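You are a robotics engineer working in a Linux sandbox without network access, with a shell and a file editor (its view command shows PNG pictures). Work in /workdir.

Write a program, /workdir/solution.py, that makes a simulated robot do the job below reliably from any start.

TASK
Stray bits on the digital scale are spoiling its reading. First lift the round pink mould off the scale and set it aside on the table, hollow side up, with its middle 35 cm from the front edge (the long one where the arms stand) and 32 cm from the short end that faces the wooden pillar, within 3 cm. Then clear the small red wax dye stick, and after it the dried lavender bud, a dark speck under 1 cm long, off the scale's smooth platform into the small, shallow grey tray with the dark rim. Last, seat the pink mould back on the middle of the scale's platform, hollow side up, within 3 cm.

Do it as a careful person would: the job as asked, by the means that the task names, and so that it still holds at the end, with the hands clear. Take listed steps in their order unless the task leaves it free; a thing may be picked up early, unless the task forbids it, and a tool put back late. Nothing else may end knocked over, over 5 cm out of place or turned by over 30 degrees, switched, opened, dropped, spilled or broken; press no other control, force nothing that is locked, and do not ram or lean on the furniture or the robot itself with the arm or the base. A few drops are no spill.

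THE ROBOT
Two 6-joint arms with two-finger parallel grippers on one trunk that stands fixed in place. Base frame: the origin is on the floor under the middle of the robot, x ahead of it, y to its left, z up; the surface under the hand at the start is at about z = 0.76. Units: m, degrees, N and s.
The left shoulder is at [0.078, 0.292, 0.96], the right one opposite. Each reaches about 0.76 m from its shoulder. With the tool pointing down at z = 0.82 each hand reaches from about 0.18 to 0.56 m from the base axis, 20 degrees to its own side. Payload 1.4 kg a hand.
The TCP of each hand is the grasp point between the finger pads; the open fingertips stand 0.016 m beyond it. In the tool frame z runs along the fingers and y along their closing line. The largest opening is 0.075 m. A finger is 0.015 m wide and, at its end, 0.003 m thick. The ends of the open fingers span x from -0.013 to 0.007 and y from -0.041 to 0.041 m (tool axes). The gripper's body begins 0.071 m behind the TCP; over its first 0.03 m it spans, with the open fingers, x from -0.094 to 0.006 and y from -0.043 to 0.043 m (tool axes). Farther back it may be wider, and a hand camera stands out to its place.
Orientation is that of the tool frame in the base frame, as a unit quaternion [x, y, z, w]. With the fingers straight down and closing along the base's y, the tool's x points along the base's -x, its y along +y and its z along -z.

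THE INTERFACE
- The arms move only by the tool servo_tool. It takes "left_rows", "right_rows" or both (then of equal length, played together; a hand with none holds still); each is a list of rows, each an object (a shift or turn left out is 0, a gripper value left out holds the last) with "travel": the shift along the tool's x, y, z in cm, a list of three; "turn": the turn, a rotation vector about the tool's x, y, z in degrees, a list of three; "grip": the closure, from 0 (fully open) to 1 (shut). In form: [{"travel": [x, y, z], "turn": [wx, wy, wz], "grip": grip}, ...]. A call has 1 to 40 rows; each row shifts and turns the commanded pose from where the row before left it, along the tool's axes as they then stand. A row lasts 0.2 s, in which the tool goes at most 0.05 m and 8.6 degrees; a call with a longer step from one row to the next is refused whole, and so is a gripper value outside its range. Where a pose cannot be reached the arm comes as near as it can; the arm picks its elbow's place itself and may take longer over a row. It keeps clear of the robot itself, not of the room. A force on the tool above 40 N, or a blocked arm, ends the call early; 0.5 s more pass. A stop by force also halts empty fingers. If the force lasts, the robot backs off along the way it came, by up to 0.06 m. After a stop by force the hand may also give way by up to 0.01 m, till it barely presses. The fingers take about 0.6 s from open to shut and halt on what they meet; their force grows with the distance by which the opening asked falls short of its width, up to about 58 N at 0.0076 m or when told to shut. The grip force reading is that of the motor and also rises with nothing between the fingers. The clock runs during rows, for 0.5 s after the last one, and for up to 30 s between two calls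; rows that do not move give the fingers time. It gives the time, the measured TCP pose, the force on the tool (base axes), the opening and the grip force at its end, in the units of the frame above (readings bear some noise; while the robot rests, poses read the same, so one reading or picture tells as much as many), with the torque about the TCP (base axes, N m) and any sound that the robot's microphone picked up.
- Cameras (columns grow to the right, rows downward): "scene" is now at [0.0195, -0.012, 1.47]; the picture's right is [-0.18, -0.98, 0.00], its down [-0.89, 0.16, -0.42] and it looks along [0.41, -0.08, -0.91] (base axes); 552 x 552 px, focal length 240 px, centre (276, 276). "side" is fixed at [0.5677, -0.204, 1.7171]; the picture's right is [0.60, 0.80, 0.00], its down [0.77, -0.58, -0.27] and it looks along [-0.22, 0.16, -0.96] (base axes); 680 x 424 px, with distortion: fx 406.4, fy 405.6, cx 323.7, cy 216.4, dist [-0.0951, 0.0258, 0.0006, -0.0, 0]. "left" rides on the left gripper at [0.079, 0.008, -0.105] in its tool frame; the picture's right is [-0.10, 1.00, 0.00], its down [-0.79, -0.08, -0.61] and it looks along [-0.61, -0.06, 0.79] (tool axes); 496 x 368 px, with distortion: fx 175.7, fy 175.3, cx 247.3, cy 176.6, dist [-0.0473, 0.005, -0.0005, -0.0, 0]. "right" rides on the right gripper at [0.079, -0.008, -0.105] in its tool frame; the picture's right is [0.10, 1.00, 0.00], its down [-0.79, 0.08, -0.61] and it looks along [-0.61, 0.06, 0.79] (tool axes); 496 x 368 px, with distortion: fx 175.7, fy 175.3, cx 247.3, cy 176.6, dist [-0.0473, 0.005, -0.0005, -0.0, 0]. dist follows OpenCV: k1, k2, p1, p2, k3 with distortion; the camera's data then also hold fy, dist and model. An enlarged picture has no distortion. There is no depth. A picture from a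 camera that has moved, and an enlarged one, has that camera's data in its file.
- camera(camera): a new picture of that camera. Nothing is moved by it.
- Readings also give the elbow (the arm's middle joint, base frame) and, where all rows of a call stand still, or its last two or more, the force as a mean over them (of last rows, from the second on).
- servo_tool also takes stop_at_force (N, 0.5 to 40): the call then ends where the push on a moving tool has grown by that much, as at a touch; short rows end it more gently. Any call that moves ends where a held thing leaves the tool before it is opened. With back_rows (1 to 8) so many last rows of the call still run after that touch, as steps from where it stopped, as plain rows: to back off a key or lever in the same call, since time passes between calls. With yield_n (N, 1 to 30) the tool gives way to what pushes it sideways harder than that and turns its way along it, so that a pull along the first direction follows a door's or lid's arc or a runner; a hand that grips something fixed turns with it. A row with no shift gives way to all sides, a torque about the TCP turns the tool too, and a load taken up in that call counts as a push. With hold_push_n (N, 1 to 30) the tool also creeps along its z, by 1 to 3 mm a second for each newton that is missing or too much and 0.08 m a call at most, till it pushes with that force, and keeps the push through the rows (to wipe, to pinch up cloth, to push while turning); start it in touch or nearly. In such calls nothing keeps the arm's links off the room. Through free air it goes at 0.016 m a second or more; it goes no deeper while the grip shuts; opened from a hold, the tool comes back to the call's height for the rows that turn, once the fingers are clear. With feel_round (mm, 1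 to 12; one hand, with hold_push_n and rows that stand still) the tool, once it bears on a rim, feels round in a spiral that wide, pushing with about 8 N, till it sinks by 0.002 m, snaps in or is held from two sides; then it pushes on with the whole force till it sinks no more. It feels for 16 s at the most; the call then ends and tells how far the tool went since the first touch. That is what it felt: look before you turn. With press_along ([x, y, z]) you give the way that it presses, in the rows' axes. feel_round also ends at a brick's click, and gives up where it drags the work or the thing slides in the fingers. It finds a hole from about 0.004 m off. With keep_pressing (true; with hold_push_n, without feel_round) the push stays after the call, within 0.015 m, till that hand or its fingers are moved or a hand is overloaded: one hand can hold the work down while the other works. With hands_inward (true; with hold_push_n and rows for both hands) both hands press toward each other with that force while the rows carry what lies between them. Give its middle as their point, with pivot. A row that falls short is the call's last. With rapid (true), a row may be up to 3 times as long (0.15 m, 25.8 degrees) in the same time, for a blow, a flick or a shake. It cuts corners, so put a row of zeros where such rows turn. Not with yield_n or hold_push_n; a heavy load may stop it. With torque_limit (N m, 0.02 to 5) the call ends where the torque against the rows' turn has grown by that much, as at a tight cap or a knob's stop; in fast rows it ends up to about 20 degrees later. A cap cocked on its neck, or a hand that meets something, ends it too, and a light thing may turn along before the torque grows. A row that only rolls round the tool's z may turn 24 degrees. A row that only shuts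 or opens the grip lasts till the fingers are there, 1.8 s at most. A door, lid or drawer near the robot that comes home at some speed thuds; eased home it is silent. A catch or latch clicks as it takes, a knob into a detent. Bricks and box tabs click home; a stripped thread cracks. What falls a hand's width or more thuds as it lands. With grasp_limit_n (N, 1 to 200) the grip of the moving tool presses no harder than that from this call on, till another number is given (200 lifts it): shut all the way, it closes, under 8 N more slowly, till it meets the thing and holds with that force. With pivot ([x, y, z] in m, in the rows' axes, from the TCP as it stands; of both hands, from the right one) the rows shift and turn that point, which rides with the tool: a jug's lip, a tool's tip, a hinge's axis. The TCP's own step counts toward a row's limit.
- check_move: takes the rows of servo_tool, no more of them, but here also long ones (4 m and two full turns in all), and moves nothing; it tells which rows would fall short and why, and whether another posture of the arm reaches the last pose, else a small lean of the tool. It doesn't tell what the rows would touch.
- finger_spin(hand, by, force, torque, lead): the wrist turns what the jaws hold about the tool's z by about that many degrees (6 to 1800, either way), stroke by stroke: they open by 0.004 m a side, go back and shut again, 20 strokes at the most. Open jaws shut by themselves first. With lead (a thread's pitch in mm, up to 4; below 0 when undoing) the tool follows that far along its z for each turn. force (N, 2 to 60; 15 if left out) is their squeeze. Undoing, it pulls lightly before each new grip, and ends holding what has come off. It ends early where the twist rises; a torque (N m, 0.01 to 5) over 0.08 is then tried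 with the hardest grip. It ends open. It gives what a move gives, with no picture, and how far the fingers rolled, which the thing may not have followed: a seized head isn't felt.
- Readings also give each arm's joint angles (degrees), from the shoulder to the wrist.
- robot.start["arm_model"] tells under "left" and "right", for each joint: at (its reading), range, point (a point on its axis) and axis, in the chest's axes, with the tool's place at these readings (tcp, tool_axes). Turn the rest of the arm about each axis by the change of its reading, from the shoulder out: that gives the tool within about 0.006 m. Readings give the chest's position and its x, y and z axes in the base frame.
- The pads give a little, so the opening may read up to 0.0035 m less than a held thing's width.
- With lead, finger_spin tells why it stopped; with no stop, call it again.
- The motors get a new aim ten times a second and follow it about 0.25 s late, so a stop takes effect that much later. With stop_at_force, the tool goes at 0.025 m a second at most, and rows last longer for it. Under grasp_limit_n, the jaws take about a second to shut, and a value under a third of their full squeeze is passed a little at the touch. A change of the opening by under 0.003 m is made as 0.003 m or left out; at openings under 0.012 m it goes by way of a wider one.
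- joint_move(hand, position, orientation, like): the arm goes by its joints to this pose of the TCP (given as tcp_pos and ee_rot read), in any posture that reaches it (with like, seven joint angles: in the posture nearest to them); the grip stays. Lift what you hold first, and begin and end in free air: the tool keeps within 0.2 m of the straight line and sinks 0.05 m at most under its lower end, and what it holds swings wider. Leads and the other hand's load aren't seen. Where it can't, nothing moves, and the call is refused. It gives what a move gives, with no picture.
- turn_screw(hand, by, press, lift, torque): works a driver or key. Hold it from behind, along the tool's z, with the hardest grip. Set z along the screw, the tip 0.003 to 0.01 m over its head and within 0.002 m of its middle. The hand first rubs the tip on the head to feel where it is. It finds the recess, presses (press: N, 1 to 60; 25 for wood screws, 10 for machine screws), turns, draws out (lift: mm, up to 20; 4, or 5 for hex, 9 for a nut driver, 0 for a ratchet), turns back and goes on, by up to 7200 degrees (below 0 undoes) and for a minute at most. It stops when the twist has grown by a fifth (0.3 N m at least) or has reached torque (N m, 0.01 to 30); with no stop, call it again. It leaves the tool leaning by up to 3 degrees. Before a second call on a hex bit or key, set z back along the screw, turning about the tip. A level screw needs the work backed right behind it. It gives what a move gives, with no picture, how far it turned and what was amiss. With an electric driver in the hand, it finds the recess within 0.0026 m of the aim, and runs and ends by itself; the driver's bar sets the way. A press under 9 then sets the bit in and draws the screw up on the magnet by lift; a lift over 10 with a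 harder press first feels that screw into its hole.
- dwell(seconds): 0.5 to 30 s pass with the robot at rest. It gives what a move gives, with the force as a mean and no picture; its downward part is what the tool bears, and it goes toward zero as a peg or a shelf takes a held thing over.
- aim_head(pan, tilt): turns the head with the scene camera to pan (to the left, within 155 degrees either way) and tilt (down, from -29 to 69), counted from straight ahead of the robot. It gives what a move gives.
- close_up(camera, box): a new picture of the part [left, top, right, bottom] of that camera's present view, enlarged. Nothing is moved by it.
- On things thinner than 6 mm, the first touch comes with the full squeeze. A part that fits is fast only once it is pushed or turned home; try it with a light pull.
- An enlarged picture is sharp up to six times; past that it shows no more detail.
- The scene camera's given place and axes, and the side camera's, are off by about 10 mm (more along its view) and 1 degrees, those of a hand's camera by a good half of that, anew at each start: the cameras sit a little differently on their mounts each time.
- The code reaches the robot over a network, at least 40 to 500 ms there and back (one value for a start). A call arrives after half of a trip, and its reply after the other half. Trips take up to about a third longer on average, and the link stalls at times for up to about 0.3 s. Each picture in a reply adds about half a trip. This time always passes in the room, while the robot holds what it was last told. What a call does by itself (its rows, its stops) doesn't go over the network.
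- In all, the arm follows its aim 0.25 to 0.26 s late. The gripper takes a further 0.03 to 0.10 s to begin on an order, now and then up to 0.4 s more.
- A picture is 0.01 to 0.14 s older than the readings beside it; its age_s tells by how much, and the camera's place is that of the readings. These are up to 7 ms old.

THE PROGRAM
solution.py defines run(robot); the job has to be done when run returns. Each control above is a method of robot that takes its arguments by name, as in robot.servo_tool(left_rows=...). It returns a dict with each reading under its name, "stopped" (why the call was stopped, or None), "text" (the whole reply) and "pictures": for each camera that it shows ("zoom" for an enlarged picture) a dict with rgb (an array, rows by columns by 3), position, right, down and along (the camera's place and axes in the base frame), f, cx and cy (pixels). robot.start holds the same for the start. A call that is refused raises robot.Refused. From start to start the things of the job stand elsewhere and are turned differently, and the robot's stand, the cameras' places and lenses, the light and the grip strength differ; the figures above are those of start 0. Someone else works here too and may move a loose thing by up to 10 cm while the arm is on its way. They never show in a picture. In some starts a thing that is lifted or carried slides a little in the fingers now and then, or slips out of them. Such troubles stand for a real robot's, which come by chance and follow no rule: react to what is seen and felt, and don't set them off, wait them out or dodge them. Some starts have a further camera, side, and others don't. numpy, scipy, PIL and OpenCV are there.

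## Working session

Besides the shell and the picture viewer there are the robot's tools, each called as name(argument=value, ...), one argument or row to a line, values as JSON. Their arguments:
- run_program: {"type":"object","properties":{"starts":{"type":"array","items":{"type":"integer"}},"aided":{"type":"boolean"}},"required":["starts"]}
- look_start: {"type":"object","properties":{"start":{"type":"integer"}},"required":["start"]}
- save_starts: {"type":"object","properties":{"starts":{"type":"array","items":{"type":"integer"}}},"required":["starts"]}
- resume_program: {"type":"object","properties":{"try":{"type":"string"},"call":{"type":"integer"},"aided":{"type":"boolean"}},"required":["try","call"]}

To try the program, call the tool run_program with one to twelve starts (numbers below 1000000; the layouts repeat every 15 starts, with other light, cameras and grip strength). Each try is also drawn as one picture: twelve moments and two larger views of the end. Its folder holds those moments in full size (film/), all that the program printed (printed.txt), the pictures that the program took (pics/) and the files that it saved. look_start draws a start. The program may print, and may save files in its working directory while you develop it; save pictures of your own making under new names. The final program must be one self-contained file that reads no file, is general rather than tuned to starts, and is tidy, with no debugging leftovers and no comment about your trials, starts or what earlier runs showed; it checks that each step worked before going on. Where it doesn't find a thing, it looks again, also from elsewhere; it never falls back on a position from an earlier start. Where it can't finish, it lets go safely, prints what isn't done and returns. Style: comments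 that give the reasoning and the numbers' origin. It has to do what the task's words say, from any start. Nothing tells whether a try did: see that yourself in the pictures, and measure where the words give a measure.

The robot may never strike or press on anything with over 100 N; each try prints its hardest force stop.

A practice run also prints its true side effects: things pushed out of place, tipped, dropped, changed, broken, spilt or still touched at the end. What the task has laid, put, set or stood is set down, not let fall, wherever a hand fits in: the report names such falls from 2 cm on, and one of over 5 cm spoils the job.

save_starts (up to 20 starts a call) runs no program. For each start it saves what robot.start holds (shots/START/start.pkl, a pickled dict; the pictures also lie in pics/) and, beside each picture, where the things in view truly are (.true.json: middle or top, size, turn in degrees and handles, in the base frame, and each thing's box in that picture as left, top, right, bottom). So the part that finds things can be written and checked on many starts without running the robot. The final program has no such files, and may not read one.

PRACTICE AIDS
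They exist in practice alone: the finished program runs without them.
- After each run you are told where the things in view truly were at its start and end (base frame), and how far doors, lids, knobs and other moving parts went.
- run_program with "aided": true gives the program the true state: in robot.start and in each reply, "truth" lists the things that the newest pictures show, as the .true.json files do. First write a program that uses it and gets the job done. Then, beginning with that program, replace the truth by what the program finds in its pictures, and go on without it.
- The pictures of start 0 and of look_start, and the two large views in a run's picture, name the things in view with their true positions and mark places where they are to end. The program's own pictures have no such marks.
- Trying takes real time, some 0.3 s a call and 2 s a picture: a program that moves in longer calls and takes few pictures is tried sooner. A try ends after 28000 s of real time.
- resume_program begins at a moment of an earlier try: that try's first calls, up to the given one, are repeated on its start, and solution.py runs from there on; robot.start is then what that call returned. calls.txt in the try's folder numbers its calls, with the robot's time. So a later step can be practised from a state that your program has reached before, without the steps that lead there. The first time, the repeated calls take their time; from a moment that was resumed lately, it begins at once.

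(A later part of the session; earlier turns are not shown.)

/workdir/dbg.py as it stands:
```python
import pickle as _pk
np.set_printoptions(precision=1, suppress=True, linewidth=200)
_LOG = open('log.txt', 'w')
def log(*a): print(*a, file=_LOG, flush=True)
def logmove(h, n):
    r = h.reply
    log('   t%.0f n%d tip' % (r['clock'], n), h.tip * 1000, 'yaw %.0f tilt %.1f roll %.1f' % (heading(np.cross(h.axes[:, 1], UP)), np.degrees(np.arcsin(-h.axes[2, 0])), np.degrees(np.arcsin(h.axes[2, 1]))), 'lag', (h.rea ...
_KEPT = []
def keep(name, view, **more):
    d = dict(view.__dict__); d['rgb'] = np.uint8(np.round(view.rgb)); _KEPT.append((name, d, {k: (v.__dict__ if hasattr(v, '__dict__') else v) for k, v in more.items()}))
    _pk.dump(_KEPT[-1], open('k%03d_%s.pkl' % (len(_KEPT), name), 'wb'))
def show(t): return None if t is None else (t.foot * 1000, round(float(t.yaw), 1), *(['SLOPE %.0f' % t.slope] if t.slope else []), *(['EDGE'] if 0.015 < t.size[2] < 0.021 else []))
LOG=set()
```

View /workdir/v/a.png

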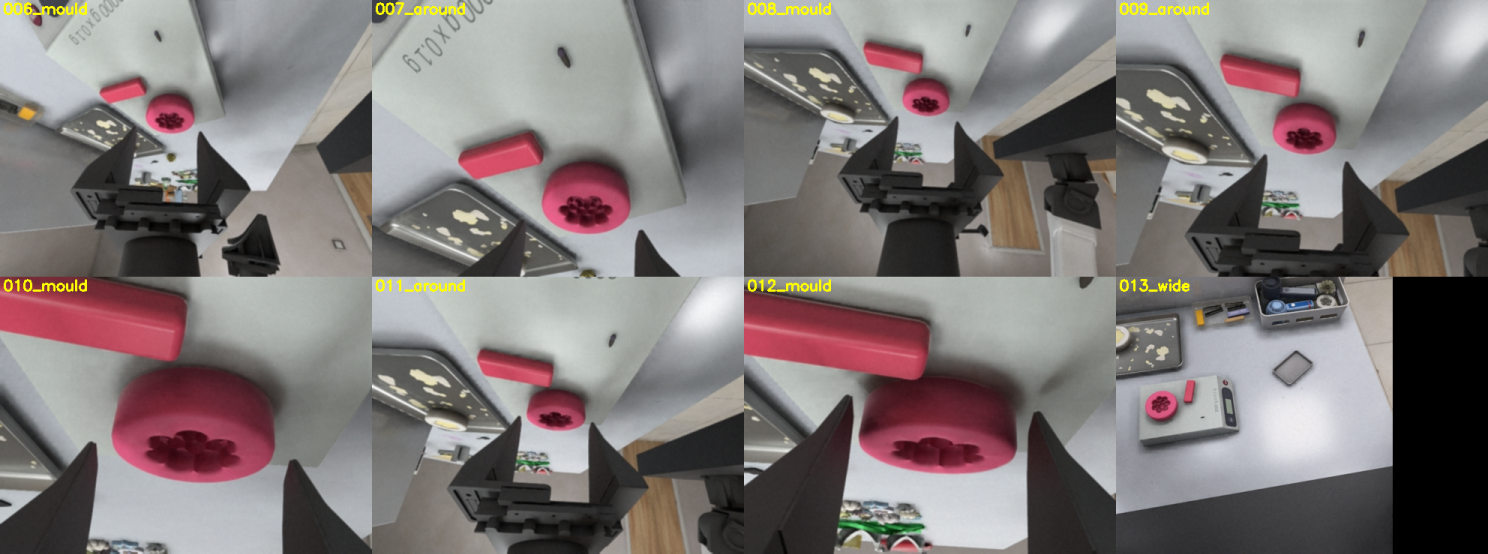

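```bash
cd /workdir && ls && wc -l src/*.py && cat build.py
```

```text
MS.pkl
V.pkl
build.py
dbg.py
dev.py
drop.py
ed.py
env1.py
env2.py
env3.py
f1.py
f2.pkl
f2.py
f3.py
f4.py
f5.py
f6.py
f7.py
f8.py
items.pkl
kin.py
lg.sh
lib0.py
pics
r1.py
r2.py
r3.py
reg.py
reg2.py
reg_a.pkl
reg_b.pkl
reg_c.pkl
rep.py
runs
shots
sm.py
solution.py
src
src_v1
src_v2
src_v3
src_v4
src_v5
start0
t1.py
t2.py
t3.py
t4.py
t5.py
t6.py
t7.py
tools.py
u1.py
u2.py
u3.py
u3b.py
u4.py
u5.py
u6.py
u7.py
u8.py
u9.py
v
w1.py
w2.py
w3.py
x1.py
x2.py
  215 src/a_base.py
  324 src/b_see.py
  184 src/c_see2.py
  330 src/d_arm.py
  704 src/e_job.py
   29 src/y_main.py
 1786 total
import glob,sys,re
mode=sys.argv[1]; extra=sys.argv[2:] 
files=sorted(glob.glob('/workdir/src/[a-y]_*.py'))
s=''.join(open(f).read() for f in files)
if mode=='final': s=''.join(l for l in s.splitlines(True) if '#DBG' not in l).rstrip('\n')+'\n'
else: s+=open('/workdir/dbg.py').read()
for e in extra: s+=open(e).read() if e.endswith('.py') else '\n'+e+'\n'
compile(s,'solution.py','exec'); open('/workdir/solution.py','w').write(s); print(len(s.splitlines()),'lines')
```

```bash
cd /workdir && cat src/e_job.py
```

```text
# ---------------------------------------------------------------------------- the job

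@dataclass
class Stance:
    """A pose of the hand, as for facing()."""
    tip: np.ndarray
    yaw: float
    tilt: float

    @property
    def axes(self):
        return facing(self.yaw, self.tilt)

    def moved(self, forward=0.0, up=0.0):
        return Stance(self.tip + about_z(self.yaw) @ [forward, 0, up], self.yaw, self.tilt)


@dataclass
class Grip:
    """How a thing is taken between the fingers."""
    gap: float                  # the opening on the way down
    release: float              # the opening that lets it go
    tip_height: float           # of the fingertips over its underside
    contact_height: float       # of its widest part over the fingertips
    force: float
    held: tuple                 # the openings that are read with it in the fingers

    def stance(self, foot, yaw, tilt):
        """The pose with the pads centred on the thing, so that it hangs level. A pad is 11 mm
        wide at its end, and its forward edge flares by 42 degrees."""
        lean, up = np.radians(tilt), self.contact_height
        front = min(up / max(np.tan(lean), 1e-3),
                    0.011 * np.cos(lean) + (up - 0.011 * np.sin(lean)) * np.tan(np.radians(42) - lean))
        return Stance(foot, yaw, tilt).moved(-(front - up * np.tan(lean)) / 2, self.tip_height)


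# The silicone gives by several millimetres; the bud reads about 2 mm and empty fingers 0.
GRIPS = {"mould": Grip(FULL_GAP, FULL_GAP, 0.006, 0.009, 20, (0.010, 0.0735)),
         "stick": Grip(0.042, 0.028, 0.002, 0.005, 20, (0.006, 0.030)),
         "bud": Grip(0.020, 0.012, 0.0, 0.0015, 10, (0.0008, 0.010))}

# The mould leaves 1 mm a side between the open fingers. They come down this far behind its
# middle, where it is narrower, and then slide forward along its round sides.
RUN_UP = 0.022

# A leaning mould is taken with the hand tilted forward and levelled by tilting it back. At this
# angle either way, the camera or the gripper's body is still 3 cm above the fingertips.
MOST_TILT = 27

# Beside the table's end and turned away, the right arm hides nothing from the scene camera.
PARK = Stance(np.array([0.205, -0.45, 0.915]), -30, 0)
LEFT_PARK = np.array([0.30, 0.45, 0.945])

# Room under the empty hand, and under a load: twice the 10 mm that the hand may hang low.
# Loads go no higher than that, so that one that slips does not fall far.
ROOM_EMPTY, ROOM_LOADED = 0.035, 0.020


class Job:
    def __init__(self, robot):
        self.robot = robot
        self.hand = Hand(robot)
        self.scene = None                     # the scene camera's whole picture
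        self.scene_fix = ()                   # the turn and shift that correct its pose
        self.scale = None
        self.front = None                     # the table's front edge: its inward normal and offset
        self.spot = None                      # where the mould is to be set aside
        self.things = {}                      # by name, where each was last seen
        self.marks = None                     # specks on the table that were there from the start
        self.last_seen = {}                   # the same for those that are lost from sight
        self.holding = None                   # the name of what is in the fingers
        self.taken = None                     # the stance in which it was taken
        self.load = np.zeros((0, 3))          # its outline, in tool axes from the tip
        self.failed = []                      # stances that have not led to a grip since the last one
        self.mould_upright = True
        self.bud_released = False             # whether it was last let go in the tray

    # ------------------------------------------------------------------------ looking

    def scene_view(self, middle, reach):
        whole = View(self.scene, *self.scene_fix)
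        picture = enlarge(self.robot, "scene", whole.project(cube(middle, reach)), whole.size)
        return View(picture, *self.scene_fix)

    def locate_scale(self, pan):
        """Turn the head, find the scale, and correct the scene camera so that the scale stands
        level on the table. Returns whether it is in view."""
        self.robot.aim_head(pan=pan, tilt=62)
        self.robot.dwell(seconds=0.5)
        self.scene = self.robot.camera(camera="scene")["pictures"]["scene"]
        self.scene_fix, self.marks = (), None
        whole = View(self.scene)
        rough = search_scale(self.scene_view(whole.hit(whole.centre, TABLE), 0.27))
        if rough is None:
            return False
        guess = Scale(rough.middle, heading(rough.axes[:, 0]))
        fit = refit_scale(self.scene_view(guess.foot, 0.135), guess, guess.middle, 2) or rough
        self.scale = Scale(fit.middle, heading(fit.axes[:, 0]))
        turn = about_z(self.scale.yaw) @ fit.axes.T
        self.scene_fix = (turn, self.scale.middle - turn @ fit.middle)
        log('scale', fit.support, fit.middle * 1000, self.scale.yaw) #DBG
        return True

    def ground(self, point):
        """The height of what lies under a point."""
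        if self.scale.off_platform(point) < 0:
            return PLATFORM
        if "tray" in self.things and self.things["tray"].outside(point) < -0.004:
            return TRAY_FLOOR
        return TABLE

    def grounded(self, view, thing):
        """A thing's distance is known less well than its bearing, so slide it along the line of
        sight until it stands on the platform, in the tray or on the table."""
        if thing is None:
            return None
        pixel = view.project(thing.foot + UP * thing.size[2] / 2)
        places = [at_height(view.hit(pixel, z + thing.overhang + thing.size[2] / 2), z) for z in LEVELS]
        # One whose middle seems to be just past the platform's edge may still lie on the platform.
        possible = [place for place in places if thing.slope or self.ground(place) == place[2]
                    or place[2] == PLATFORM and self.scale.off_platform(place) < 0.01] or places[-1:]
        nearest = min(possible, key=lambda place: abs(place[2] - thing.bottom))
        return replace(thing, foot=nearest + UP * thing.overhang)

    def specks(self, view, middle, reach):
        """Specks that lie on open ground at the height of middle."""
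        solid = [thing for name, thing in self.things.items() if name in ("mould", "stick")]
        return [speck for speck in find_specks(view, middle, reach)
                if self.ground(speck.foot) == middle[2]
                and (middle[2] == PLATFORM or self.scale.outside(speck.foot) > 0)
                and all(thing.outside(speck.foot) > 0 for thing in solid)
                and all(apart(speck.foot, mark.foot) > 0.008 for mark in self.marks or [])]

    def spot_in(self, view, name, near, reach):
        """The named thing as one picture shows it, or None."""
        if name == "tray":
            return find_tray(view, near, reach, self.scale, self.things.get("tray"))
        if name == "bud":
            return next(iter(self.specks(view, near, reach)), None)
        mould = find_mould(view, near, self.scale)
        return mould if name == "mould" else find_stick(view, near, self.scale, mould)

    def note(self, name, thing):
        if thing is not None:
            self.things[name] = thing
        elif name in self.things:
            self.last_seen[name] = self.things.pop(name)

    def survey(self):
        """Take the hand out of the way and find everything anew with the scene camera."""
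        self.park()
        middle = self.scale.world([0.02, -0.13, 0])
        wide = self.scene_view(middle, 0.29)
        fit = refit_scale(wide, self.scale, self.scale.middle, 2) or search_scale(wide)   # it is loose, too
        if fit is not None:
            self.scale = Scale(wide.hit(wide.project(fit.middle), PLATFORM), heading(fit.axes[:, 0]))
        close = self.scene_view(self.scale.foot, 0.135)
        keep('wide', wide); keep('close', close) #DBG
        self.note("tray", self.spot_in(wide, "tray", middle, 0.3))
        for name in ("mould", "stick"):
            self.note(name, self.grounded(wide, self.spot_in(wide, name, self.scale.middle, 0.3)))
        if "mould" in self.things:
            mould = self.things["mould"]
            self.mould_upright = mould.slope > 0 or hollow_shade(wide, mould) < 0.85
        on_table = self.specks(wide, middle, 0.26)
        if self.marks is None:
            self.marks, on_table = on_table, []
        bud = self.spot_in(close, "bud", self.scale.middle, 0.125)
        if bud is None and "tray" in self.things:
            floor = at_height(self.things["tray"].foot, TRAY_FLOOR)
            bud = self.spot_in(self.scene_view(floor, 0.06), "bud", floor, 0.065)
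            keep('trayz', self.scene_view(floor, 0.06)) #DBG
        self.note("bud", bud or next(iter(on_table), None))
        log('SURVEY', {name: show(thing) for name, thing in self.things.items()}, 'marks', len(self.marks)) #DBG
        return wide

    def inspect(self, name, reach):
        """Find a thing with the hand camera where it was last seen, give or take reach."""
        hand, known = self.hand, self.things[name]
        picture = hand.picture(cube(known.foot, reach + known.size[0] / 2))
        seen = self.spot_in(hand.view(picture), name, known.foot, reach + 0.012)
        keep(name, hand.view(picture), known=known) #DBG
        log('  inspect', name, show(seen), 'was', show(known)) #DBG
        if seen is None or name in ("tray", "bud"):
            return seen
        # Its apparent size tells how high the hand really is.
        rise = self.ground(seen.foot) - seen.foot[2]
        if abs(rise) < (0.015 if name == "mould" else 0.008) and not seen.slope:
            hand.learn_height(rise, 0.0015 if name == "mould" else 0.0025)
            seen = self.spot_in(hand.view(picture), name, known.foot, reach) or seen
        return self.grounded(hand.view(picture), seen)

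    def watch_neighbours(self, name):
        """The stick or the bud may have been moved into the fingers' way."""
        middle = at_height(self.things[name].foot, self.ground(self.things[name].foot))
        others = [other for other in ("stick", "bud") if other != name and other in self.things
                  and self.ground(self.things[other].foot) == middle[2]]
        if name != "bud" and others:
            view = self.hand.view(self.hand.picture(cube(middle, 0.1)))
            keep('around', view) #DBG
            for other in others:
                seen = self.grounded(view, self.spot_in(view, other, middle, 0.12))
                log('  neighbour', other, show(seen), 'was', show(self.things[other])) #DBG
                self.things[other] = seen or self.things[other]

    def search(self, name):
        """Look with the hand camera, from two sides each, where the scene camera may miss a
        thing: where it last was, in the tray, and on and around the scale."""
        known = [thing.foot for thing in (self.last_seen.get(name), self.things.get("tray")) if thing]
        around = self.scale.world([[0, 0, 0], [0, -0.17, 0], [0.12, -0.07, 0], [-0.12, -0.07, 0],
                                   [0.12, 0.05, 0], [-0.12, 0.05, 0], [0, 0.16, 0]])
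        for place in [*known, *around]:
            for off in (60, -60):
                # The fingers go a little past the place, so that they do not hide it.
                stance = Stance(at_height(place, PLATFORM + 0.06), self.swing(place) + off, 0).moved(0.02)
                stance.tilt = self.least_tilt(stance.tip, stance.yaw)
                if stance.tilt is None:
                    continue
                self.travel(stance)
                view = self.hand.view(self.hand.picture(cube(at_height(place, TABLE), 0.07)))
                keep('search', view) #DBG
                for height in LEVELS if name == "bud" else (TABLE,):
                    seen = self.spot_in(view, name, at_height(place, height), 0.08)
                    log(' search', name, show(seen)) #DBG
                    if seen is not None:
                        self.note(name, seen if name in ("tray", "bud") else self.grounded(view, seen))
                        return

    # ------------------------------------------------------------------------ moving about

    def obstacles(self, *but):
        return [self.scale] + [thing for name, thing in self.things.items() if name not in but]

    def swing(self, point):
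        """The heading in which the arm stretches out to a point."""
        return heading(point - self.hand.linkage.point[0])

    def twist(self, point, yaw):
        """How far the wrist is rolled for that heading at a point."""
        return abs(wrapped(yaw - self.swing(point)))

    def stretch(self, point):
        return apart(point, self.hand.linkage.point[0])

    def least_tilt(self, tip, yaw, tilt=0):
        """The arm reaches farther the more its fingers lean outward."""
        return next((t for t in range(tilt, 45, 3) if self.hand.reaches(tip, facing(yaw, t))), None)

    def waypoints(self):
        """A grid on the table around the scale, clear of the shoulder and 8 cm inside the front edge."""
        grid = self.scale.world(np.mgrid[-0.195:0.16:0.03, -0.39:0.1:0.03, :1].reshape(3, -1).T)
        inward, edge = self.front
        return [point for point in grid if self.stretch(point) > 0.28 and point @ inward > edge + 0.08]

    def route(self, start, end):
        """The corners of the way for a load. One that slips over flat, bare ground lands as it
        hangs, but an edge or another thing may tip it over, and the panel has buttons. So a
        centimetre over any of these counts as much as a detour of 12 cm."""
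        radius = self.things[self.holding].size[0] / 2 + 0.008
        # No farther out than its ends, for the arm's reach and the clutter at the table's back.
        limit = max(self.stretch(start), self.stretch(end))
        nodes = np.array([start, end, *(point for point in self.waypoints() if self.stretch(point) < limit)])
        points = np.linspace(nodes[:, None], nodes[None], 30)
        risk = 1.0 * ((self.scale.off_platform(points) > -0.015) & (self.scale.outside(points) < radius))
        risk += self.scale.panel.outside(points) < radius
        for name, weight in (("stick", 1), ("mould", 1), ("tray", 0.3)):    # the tray is low and broad
            if name in self.things and name != self.holding and self.things[name].outside(end) > 0:
                risk += weight * (self.things[name].outside(points) < radius)
        length = np.linalg.norm((points[-1] - points[0])[..., :2], axis=-1)
        # Each leg costs 3 cm, which keeps the corners few.
        cost = length * (1 + 12 * risk.mean(axis=0)) + 0.03
        before = dijkstra(cost, indices=1, return_predecessors=True)[1]
        way = [0]
        while way[-1] != 1:
            way.append(before[way[-1]])
        log(' route', *[(node - self.scale.middle)[:2] * 1000 for node in nodes[way]]) #DBG
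< truncated lines 278-418 >
...own cause no sideways lag, and the long things across their
        width; the jaws turn them the rest of the way. A leaning mould fits between the fingers
        only across its slope."""
        if name == "mould" and thing.slope:
            return [(abs(off) * 2 + price, thing.foot, thing.downhill + side + off, tilt)
                    for side, price, tilt in ((180, 0, min(int(thing.slope), MOST_TILT)), (0, 15, 0))
                    for off in (0, -8, 8, -16, 16)]
        if name == "mould":
            return [(abs(off) / 3, thing.foot, self.swing(thing.foot) + off) for off in range(-90, 91, 15)]
        limit, price = (30, 1.0) if name == "stick" else (75, 0.4)
        return [(abs(off) * price + self.twist(thing.foot, yaw + off) / 15, thing.foot, yaw + off)
                for yaw in (thing.yaw, thing.yaw + 180) for off in range(-limit, limit + 1, 15)]

    def approach(self, name, least_tilt):
        """Bring the open fingers to just above a thing, looking at it from high and from low. If
        it or a neighbour has been moved, plan anew. Returns the stance for gripping it."""
        hand, grip = self.hand, GRIPS[name]
        back = RUN_UP if name == "mould" else 0
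        for _ in range(4):
            planned = self.things[name]
            stance = self.choose(name, self.headings(name, planned), grip.gap, 0.045, least_tilt)
            room = self.room(name, stance, grip.gap)
            self.failed.append(stance)                              # until the grip holds
            self.travel(stance.moved(-back, 0.04))
            hand.set_gap(grip.gap)
            for reach in (0.1, 0.02):
                seen = self.inspect(name, reach)
                if seen is None:
                    raise Trouble(f"the {name} is not where it was")
                self.things[name] = seen
                turned = wrapped(2 * (seen.yaw - planned.yaw)) / 2 if name == "stick" or seen.slope else 0
                aligned = grip.stance(seen.foot, stance.yaw + turned, stance.tilt)
                self.watch_neighbours(name)
                crowded = self.room(name, aligned, grip.gap) < min(0.005, room - 0.003)
                tipped = bool(seen.slope) != bool(planned.slope)
                if apart(seen.foot, planned.foot) > 0.02 or abs(turned) > 15 or tipped or crowded:
                    break
                if reach == 0.02:
                    return aligned
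                hand.lower(at_height(aligned.moved(-back).tip, seen.top + 0.009), aligned.axes)
        raise Trouble(f"the {name} keeps moving")

    def sink(self, stance):
        """Bring the open fingers down beside a thing."""
        if self.hand.lower(stance.tip, stance.axes) and self.hand.tip[2] > stance.tip[2] + 0.006:
            raise Trouble("a finger has landed on something")

    def close_on(self, name, stance):
        hand, thing = self.hand, self.things[name]
        hand.squeeze(GRIPS[name].force)
        self.holding, self.taken = name, stance
        outline = thing.world(np.zeros((1, 3)) if name == "bud" else rounded_shape(thing.size)[::5])
        self.load = (outline - hand.tip) @ hand.axes
        self.check_hold()
        self.failed = []

    def has_hold(self):
        """Fingers that have lost their load press with no force until they have shut."""
        if self.holding is None:
            return False
        low, high = GRIPS[self.holding].held
        return low < self.hand.gap < high and self.hand.force > 2

    def check_hold(self):
        if not self.has_hold():
            raise Trouble(f"the {self.holding} is not in the fingers")

    def set_down(self, stance):
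        """Lower the load until the ground bears it, let go and rise clear."""
        hand, name = self.hand, self.holding
        self.check_hold()
        # What was taken leaning may still hang askew, and so lower.
        hang = -np.min(self.load @ stance.axes[2])
        stance = stance.moved(up=max(0, self.ground(stance.tip) + hang - stance.tip[2]))
        borne = hand.lower(stance.tip, stance.axes, beyond=0.012)
        log(' set down', borne, (hand.tip - stance.tip) * 1000) #DBG
        hand.set_gap(max(GRIPS[name].release, min(hand.gap + 0.009, FULL_GAP)))
        middle = hand.tip + hand.axes @ self.load.mean(axis=0)
        self.things[name] = Thing(at_height(middle, self.ground(middle)), stance.yaw, self.things[name].size)
        self.holding = None
        if name == "mould":
            hand.nudge(stance.moved(-RUN_UP, 0.015).tip - stance.tip)
        hand.lift(stance.tip[2] + 0.03)

    def take_mould(self, least_tilt):
        """Returns the mould as it lay, and the stance in which it was taken."""
        hand, grip = self.hand, GRIPS["mould"]
        stance = self.approach("mould", least_tilt)
        self.sink(stance.moved(-RUN_UP, 0.002))
        seen = self.inspect("mould", 0.02)
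        if seen is None or apart(seen.foot, self.things["mould"].foot) > 0.008:
            raise Trouble("the mould is not where it was")
        self.things["mould"], stance = seen, grip.stance(seen.foot, stance.yaw, stance.tilt)
        hand.creep(stance.moved(-RUN_UP).tip, stance.axes, (0.006, 0.0007, 0.005))
        hand.creep(stance.tip, stance.axes, (0.002, 0.001, 0.003))
        self.close_on("mould", stance)
        return seen, stance

    def open_places(self):
        """Options for laying the mould on bare table near where it is."""
        return [(100 * apart(point, self.things["mould"].foot) + abs(off) / 3, point, self.swing(point) + off)
                for point in self.waypoints() for off in (0, -30, 30)
                if all(thing.outside(point) > 0.07 for thing in self.obstacles("mould"))]

    def topple_mould(self):
        """One that has come to stand on its rim is taken by its two faces, at its top 25 mm. It
        is stood on bare table and tipped over onto its underside."""
        hand, mould = self.hand, self.things["mould"]
        top = at_height(mould.world([-0.024, 0, MOULD[2] / 2]), max(mould.top - 0.031, PLATFORM))
        stance = self.choose("mould", [(0, top, mould.downhill + side) for side in (90, -90)], 0.06, 0.06)
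        self.travel(stance.moved(up=0.06))
        hand.set_gap(0.06)
        self.sink(stance)
        self.close_on("mould", stance)
        # It comes to lie half its width and half its thickness from where it stood.
        hollow = about_z(mould.downhill - stance.yaw)[:, 0]
        options = [(cost, point + about_z(yaw) @ hollow * 0.048 + UP * (top[2] - mould.bottom), yaw)
                   for cost, point, yaw in self.open_places()]
        final = self.choose("mould", options, FULL_GAP, 0.03, stance.tilt)
        self.travel(final)
        self.check_hold()
        hand.lower(final.tip, final.axes, beyond=0.012)
        hand.set_gap(FULL_GAP)
        self.holding = None
        hand.nudge(about_z(final.yaw) @ hollow * -0.055)
        hand.lift(final.tip[2] + 0.04)

    def move_mould(self, place):
        if self.things["mould"].slope > 42:
            return self.topple_mould()
        # It stays level only if the hand keeps its tilt, so that must do for both ends of the way.
        options = self.headings("mould", Thing(place, 0, MOULD))
        mould, stance = self.take_mould(self.choose("mould", options, FULL_GAP, 0.04).tilt)
        tilt = stance.tilt
        if mould.slope:
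            # The hand can tilt back only near the shoulder, so it is first laid flat there.
            tilt += mould.slope * np.cos(np.radians(mould.downhill - stance.yaw))
            tilt = int(np.clip(tilt, -MOST_TILT, MOST_TILT))
            options = self.open_places()
        final = replace(self.choose("mould", options, FULL_GAP, 0.03, tilt), tilt=tilt)
        self.travel(final)
        self.set_down(final)

    def into_tray(self, name, options, tilt):
        """Carry the load over the tray, look where the tray is now, and set the load down."""
        for _ in range(4):
            planned = self.things["tray"]
            stance = self.choose(name, options(planned), GRIPS[name].release, 0.035, tilt)
            # From farther on and higher up, the fingers hide less of it.
            for lookout in (stance.moved(up=0.025), stance.moved(0.04, 0.045)):
                self.travel(lookout)
                self.check_hold()
                seen = self.inspect("tray", 0.07)
                if seen is not None:
                    break
            else:
                raise Trouble("the tray is not where it was")
            self.things["tray"] = seen
            if "stick" in self.things and name == "bud":
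                self.note("stick", self.inspect("stick", 0.05) or self.things["stick"])
            if apart(seen.foot, planned.foot) < 0.015 and abs(wrapped(2 * (seen.yaw - planned.yaw))) < 30:
                close_by = [option for option in options(seen) if abs(wrapped(option[2] - stance.yaw)) < 20]
                stance = self.choose(name, close_by, GRIPS[name].release, 0.02, stance.tilt)
                if apart(self.hand.tip, stance.tip) > 0.012:
                    self.travel(stance.moved(up=0.025))
                self.hand.creep(at_height(stance.tip, self.hand.tip[2]), stance.axes, (0.003, 0.002, 0.008))
                return self.set_down(stance)
        raise Trouble("the tray keeps moving")

    def clear_stick(self):
        hand = self.hand

        def places(tray):
            """Lengthwise, a little toward the corner farthest from the robot: that leaves room
            for the bud where the scene camera can see it."""
            local = tray.local(self.hand.linkage.point[0])
            foot = at_height(tray.world(-np.sign(local) * [0.006, 0.005, 0]), TRAY_FLOOR)
            return [(self.twist(foot, yaw) / 10, foot, yaw) for yaw in (tray.yaw, tray.yaw + 180)]

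        least = self.choose("stick", places(self.things["tray"]), GRIPS["stick"].release, 0.04).tilt
        stance = self.approach("stick", least)
        hand.creep(at_height(stance.tip, hand.tip[2]), stance.axes, (0.003, 0.002, 0.006))
        # The fingers pass over the bud if it lies where they shut.
        bud = self.things.get("bud")
        if bud and min(clearance(stance.tip, stance.axes, gap, [bud]) for gap in (0.02, 0.03, 0.04)) < 0.004:
            stance = stance.moved(up=BUD[2])
        self.sink(stance)
        self.close_on("stick", stance)
        self.into_tray("stick", places, stance.tilt)

    def clear_bud(self):
        hand, grip = self.hand, GRIPS["bud"]

        def places(tray):
            """Wherever in the tray the bud and the fingers have the most room."""
            spots = tray.world([[x, y, TRAY_FLOOR - TABLE] for x in np.linspace(-0.033, 0.033, 12)
                                for y in np.linspace(-0.018, 0.018, 10)])
            room = -tray.outside(spots) - (TRAY[0] - TRAY_INSIDE[0]) / 2
            if "stick" in self.things:
                room = np.minimum(room, self.things["stick"].outside(spots))
            return [(3000 * (room.max() - room[i]) + self.twist(spots[i], yaw) / 15, spots[i], yaw)
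                    for i in np.argsort(-room)[:4] for yaw in tray.yaw + np.arange(0, 360, 90)]

        stance = self.approach("bud", 3)
        for _ in range(3):
            hand.creep(at_height(stance.tip, hand.tip[2]), stance.axes, (0.0015, 0.0015, 0.006))
            # The bud is 3 mm high, so the fingertips must rest on the ground as they shut.
            resting = hand.lower(stance.tip, stance.axes, beyond=0.012, lean=0.004)
            if not resting or hand.tip[2] > stance.tip[2] + 0.008:
                raise Trouble("the fingers do not find the ground at the bud")
            hand.learn_height(stance.tip[2] - hand.tip[2], 0.0007)
            seen = self.inspect("bud", 0.015)
            if seen is None:                                        # hidden by a finger
                break
            self.things["bud"], stance = seen, grip.stance(seen.foot, stance.yaw, stance.tilt)
            miss = (stance.tip - hand.tip) @ about_z(stance.yaw)
            log(' bud miss', miss * 1000) #DBG
            if abs(miss[0]) < 0.003 and abs(miss[1]) < 0.005:
                break
            hand.lift(stance.tip[2] + 0.018)
        self.bud_released = False
        self.close_on("bud", stance)
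        self.into_tray("bud", places, 3)
        self.bud_released = True

    def let_go(self):
        """After trouble: put back what is still held, and open the fingers."""
        try:
            if self.has_hold():
                self.travel(self.taken)
                self.set_down(self.taken)
        except (Trouble, self.robot.Refused) as trouble:
            print(f"While putting the {self.holding} back: {trouble}.")
        self.holding = None
        self.hand.set_gap(min(self.hand.gap + 0.012, FULL_GAP))
        self.hand.lift(min(self.hand.tip[2] + 0.035, PLATFORM + 0.06))

    def park(self):
        if np.linalg.norm(self.hand.tip - PARK.tip) > 0.04:
            self.travel(PARK)

    def withdraw(self):
        """Leave the hand empty and clear of everything."""
        try:
            if self.holding:
                self.let_go()
            if self.scale:
                self.park()
        except (Trouble, self.robot.Refused) as trouble:
            print(f"The hand is not parked, as {trouble}.")

    # ------------------------------------------------------------------------ the steps

    def mould_at(self, place, attempt):
        """It is set down again if it is over 15 mm off, which is half of what is allowed. After
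        two tries, 22 mm will do."""
        if not self.mould_upright:
            raise Trouble("the mould lies hollow side down")
        foot = self.things["mould"].foot
        return foot[2] == place[2] and apart(foot, place) < (0.015 if attempt < 2 else 0.022)

    def in_tray(self, name):
        thing = self.things[name]
        ends = thing.world([[way * thing.size[0] / 2, 0, 0] for way in (-1, 1)])
        return self.things["tray"].outside(ends).max() < -0.002

    def carry_out(self, needs, done, act):
        """Act and look until a step is done. Each new try starts from where things are then."""
        for attempt in range(9):
            for name in needs:
                if name not in self.things:
                    self.search(name)
                if name not in self.things:
                    if name == "bud" and self.bud_released:
                        return print("The bud was let go in the tray and is nowhere else to be seen.")
                    raise Trouble(f"the {name} is not to be found")
            if done(attempt):
                return
            if attempt < 8:
                try:
                    act()
                except (Trouble, self.robot.Refused) as trouble:
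                    print(f"Looking again, as {trouble}.")
                    log('TROUBLE', trouble) #DBG
                    self.let_go()
                self.survey()
        raise Trouble("eight tries were not enough")
```

```bash
cd /workdir && sed -n 275,422p src/e_job.py; cat src/y_main.py
```

```text
        while way[-1] != 1:
            way.append(before[way[-1]])
        log(' route', *[(node - self.scale.middle)[:2] * 1000 for node in nodes[way]]) #DBG
        return nodes[way]

    def travel(self, stance):
        """Go to a stance, or as low over it as leaves room, over all that stands in the way."""
        hand = self.hand
        shape = np.vstack([hand_shape(hand.gap), self.load if self.holding else np.zeros(3)])
        room = ROOM_LOADED if self.holding else ROOM_EMPTY
        corners = np.array([hand.tip, stance.tip])
        if self.holding and apart(*corners) > 0.08:
            corners = self.route(*corners)
        run = np.r_[0, np.cumsum(np.linalg.norm(np.diff(corners, axis=0), axis=1) + 1e-6)]
        # Headings count from the arm's own, so that the wrist never rolls the long way round.
        leans = [(wrapped(yaw_of(hand.axes) - self.swing(hand.tip)), tilt_of(hand.axes)),
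                 (wrapped(stance.yaw - self.swing(stance.tip)), stance.tilt)]
        # A pose every 2 cm or 5.5 degrees, so that each is one row.
        count = int(max(run[-1] / 0.02, abs(leans[1][0] - leans[0][0]) / 5.5)) + 2
        stops, leans = np.linspace(0, run[-1], count), np.linspace(*leans, count)
        tips = np.column_stack([np.interp(stops, run, values) for values in corners.T])
        turns = [facing(self.swing(tip) + off, tilt) for tip, (off, tilt) in zip(tips, leans)]
        for tip, axes in zip(tips[1:-1], turns[1:-1]):
            tip[0] += hand.cramp(tip, axes)
        for tip, axes in zip(tips, turns):
            points = tip + shape @ axes.T
            tops = np.max([np.where(thing.outside(points) < 0.012, thing.top, TABLE)
                           for thing in self.obstacles(self.holding)], axis=0)
            tip[2] += max(0, np.max(tops + room - points[:, 2]))
        # Climb and sink by 15 mm a step at most.
        distance = np.abs(np.subtract.outer(np.arange(count), np.arange(count)))
        tips[:, 2] = np.max(tips[:, 2] - 0.015 * distance, axis=1)
        log(' travel', tips[0] * 1000, tips[-1] * 1000, 'yaw %.0f tilt %.0f' % (stance.yaw, stance.tilt), 'top %.0f' % (1000 * tips[:, 2].max())) #DBG
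        hand.lift(tips[0, 2])
        hand.go(zip(tips[1:], turns[1:]), 0.026)

    def room(self, name, stance, gap):
        """The least room that the hand has beside other things when it is at the named one."""
        on_platform = stance.tip[2] >= PLATFORM
        things = [thing for thing in self.obstacles(name) if not (on_platform and thing is self.scale)]
        return min(clearance(stance.moved(-back).tip, stance.axes, gap, things)
                   for back in ((0, RUN_UP / 2, RUN_UP) if name == "mould" else (0,)))

    def choose(self, name, options, gap, hover, least=0):
        """The best of the options for a stance at a thing: one that the arm reaches, also from
        hover above, with little more than the least tilt and with room for the hand. An option
        holds a cost, the thing's place, a heading and perhaps a least tilt of its own."""
        best = (np.inf, None)
        for cost, foot, yaw, *own in sorted(options, key=lambda option: option[0]):
            if cost >= best[0]:
                break
            first = max([least, *own])
            tilt = self.least_tilt(foot + UP * hover, yaw, first)
            if tilt is None or self.holding == "mould" and tilt > first + 3:
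                continue
            stance = GRIPS[name].stance(foot, yaw, tilt)
            # A degree of tilt costs 1. Each millimetre that the room falls short of 8 costs 5, and
            # 20 more below 3, which is the hand's precision. What has failed is not tried first again.
            missing = np.maximum(0, np.array([0.008, 0.003]) - self.room(name, stance, gap))
            cramp = self.hand.cramp(stance.moved(-RUN_UP * (name == "mould")).tip, stance.axes)
            repeats = sum(apart(other.tip, stance.tip) < 0.015 and abs(wrapped(other.yaw - yaw)) < 20
                          for other in self.failed)
            cost += tilt - first + missing @ [5000, 20000] + 5000 * cramp + 60 * repeats
            if cost < best[0]:
                best = (cost, stance)
        if best[1] is None:
            raise Trouble(f"the arm does not reach the place for the {name}")
        log(' choose', name, 'cost %.0f' % best[0], best[1].tip * 1000, 'yaw %.0f' % best[1].yaw, best[1].tilt) #DBG
        return best[1]

    # ------------------------------------------------------------------------ getting ready

    def park_left(self):
        tip, axes = read_pose(self.robot.start, "left")
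        self.robot.servo_tool(left_rows=rows_between((tip, axes), (LEFT_PARK, axes), 0.03)[:40])

    def calibrate_fingers(self):
        """The fingertips are seen against the table 9 cm ahead of them, which must be bare."""
        self.hand.set_gap(FULL_GAP)
        places = [np.array([x, y, 0.9]) for x in (0.22, 0.29, 0.36) for y in (-0.32, -0.24, -0.16)]

        def clutter(tip):
            behind = tip + np.array([[x, y, 0] for x in (0.05, 0.09, 0.13) for y in (-0.08, 0.08)])
            return -min(min(thing.outside(behind).min(), 0.05) for thing in self.obstacles())

        for tip in sorted(places, key=clutter)[:4]:
            self.travel(Stance(tip, 0, 0))
            if self.hand.find_own_tips():
                return
        raise Trouble("the hand camera does not show the fingertips")

    def calibrate_arm(self, along):
        """Look at the scale from its panel's end in several postures. The same pictures show the
        table's front edge; the robot's base can overhang it, so some are low and from far in.
        Returns the edge's place in the direction along."""
        fits, front = 0, []
        for number, (x, y, z, yaw, tilt) in enumerate((
                (-0.045, -0.07, 0.07, 90, 8), (-0.02, -0.05, 0.08, 65, 16), (0.045, -0.075, 0.055, 95, 22),
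                (0.0, -0.09, 0.05, 110, 20), (0.08, -0.1, 0.04, 100, 26), (-0.05, -0.09, 0.05, 75, 10))):
            if number >= 3 and fits >= 2 and front:
                break
            tip, yaw = self.scale.middle + about_z(self.scale.yaw) @ [x, y, z], self.scale.yaw + yaw
            tilt = self.least_tilt(tip, yaw, tilt)
            if tilt is None:
                continue
            self.travel(Stance(tip, yaw, tilt))
            picture = self.hand.picture()
            keep('calib', self.hand.view(picture)) #DBG
            if self.hand.learn_from_scale(picture, self.scale):
                fits += 1
                view = self.hand.view(picture)
                edge = find_table_edge(view, self.scale.middle, heading(-along), [0], self.obstacles())
                front += [edge[1] @ along] if edge else []
                log('front', edge and (edge[1] - self.scale.middle) * 1000) #DBG
        if not front:
            raise Trouble("the hand camera does not show the " + ("table's front edge" if fits else "scale"))
        return np.median(front)

    def find_short_end(self):
        """The table's end that faces the pillar, which stands to the robot's right."""
        for pan in (-10, -25, 10, -40):
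            if self.locate_scale(pan):
                end = find_table_edge(self.survey(), self.scale.middle, -90, range(-15, 16), self.obstacles())
                if end is not None:
                    return end
        raise Trouble("the " + ("table's short end" if self.scale else "scale") + " is not to be seen")

    def prepare(self):
        """Clear the view, find everything, calibrate the arm and measure out the mould's place."""
        self.park_left()
        self.hand.go([(PARK.tip, PARK.axes)], 0.03)
        end = self.find_short_end()
        self.calibrate_fingers()
        inward, along = -end[0], np.cross(UP, end[0])
        front = self.calibrate_arm(along)
        self.front = (along, front)
        self.spot = at_height(along * (front + FROM_FRONT) + inward * (end[1] @ inward + FROM_END), TABLE)
        log('SPOT from scale', (self.spot - self.scale.middle) * 1000) #DBG

    # ------------------------------------------------------------------------ taking and placing

    def headings(self, name, thing):
        """Options for the hand at a thing. The mould is best taken in the arm's own direction,
        in which moves forward and down cause no sideways lag, and the long things across their
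        width; the jaws turn them the rest of the way. A leaning mould fits between the fingers
        only across its slope."""
        if name == "mould" and thing.slope:
            return [(abs(off) * 2 + price, thing.foot, thing.downhill + side + off, tilt)


def run(robot):
    job = Job(robot)
    # Each step: its name, the things that it needs in sight, when it is done, and how to do it.
    steps = [("set the mould aside", ["mould"],
              lambda attempt: job.mould_at(job.spot, attempt),
              lambda: job.move_mould(job.spot)),
             ("clear the stick into the tray", ["tray", "stick"],
              lambda _: job.in_tray("stick"), job.clear_stick),
             ("clear the bud into the tray", ["tray", "bud"],
              lambda _: job.in_tray("bud"), job.clear_bud),
             ("seat the mould on the scale", ["mould"],
              lambda attempt: job.mould_at(job.scale.middle, attempt),
              lambda: job.move_mould(job.scale.middle)),
             ("see that stick and bud have stayed in the tray", ["tray", "stick", "bud"],
              lambda _: job.in_tray("stick") and job.in_tray("bud"),
              lambda: job.clear_bud() if job.in_tray("stick") else job.clear_stick())]
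    try:
        job.prepare()
        while steps:
            log('==', steps[0][0]) #DBG
            job.carry_out(*steps[0][1:])
            steps.pop(0)
        print("All is done.")
    except (Trouble, robot.Refused) as trouble:
        print(f"Giving up, as {trouble}. Not done: {'; '.join(step[0] for step in steps)}.")
        log('GIVEUP', trouble) #DBG
    job.withdraw()
```

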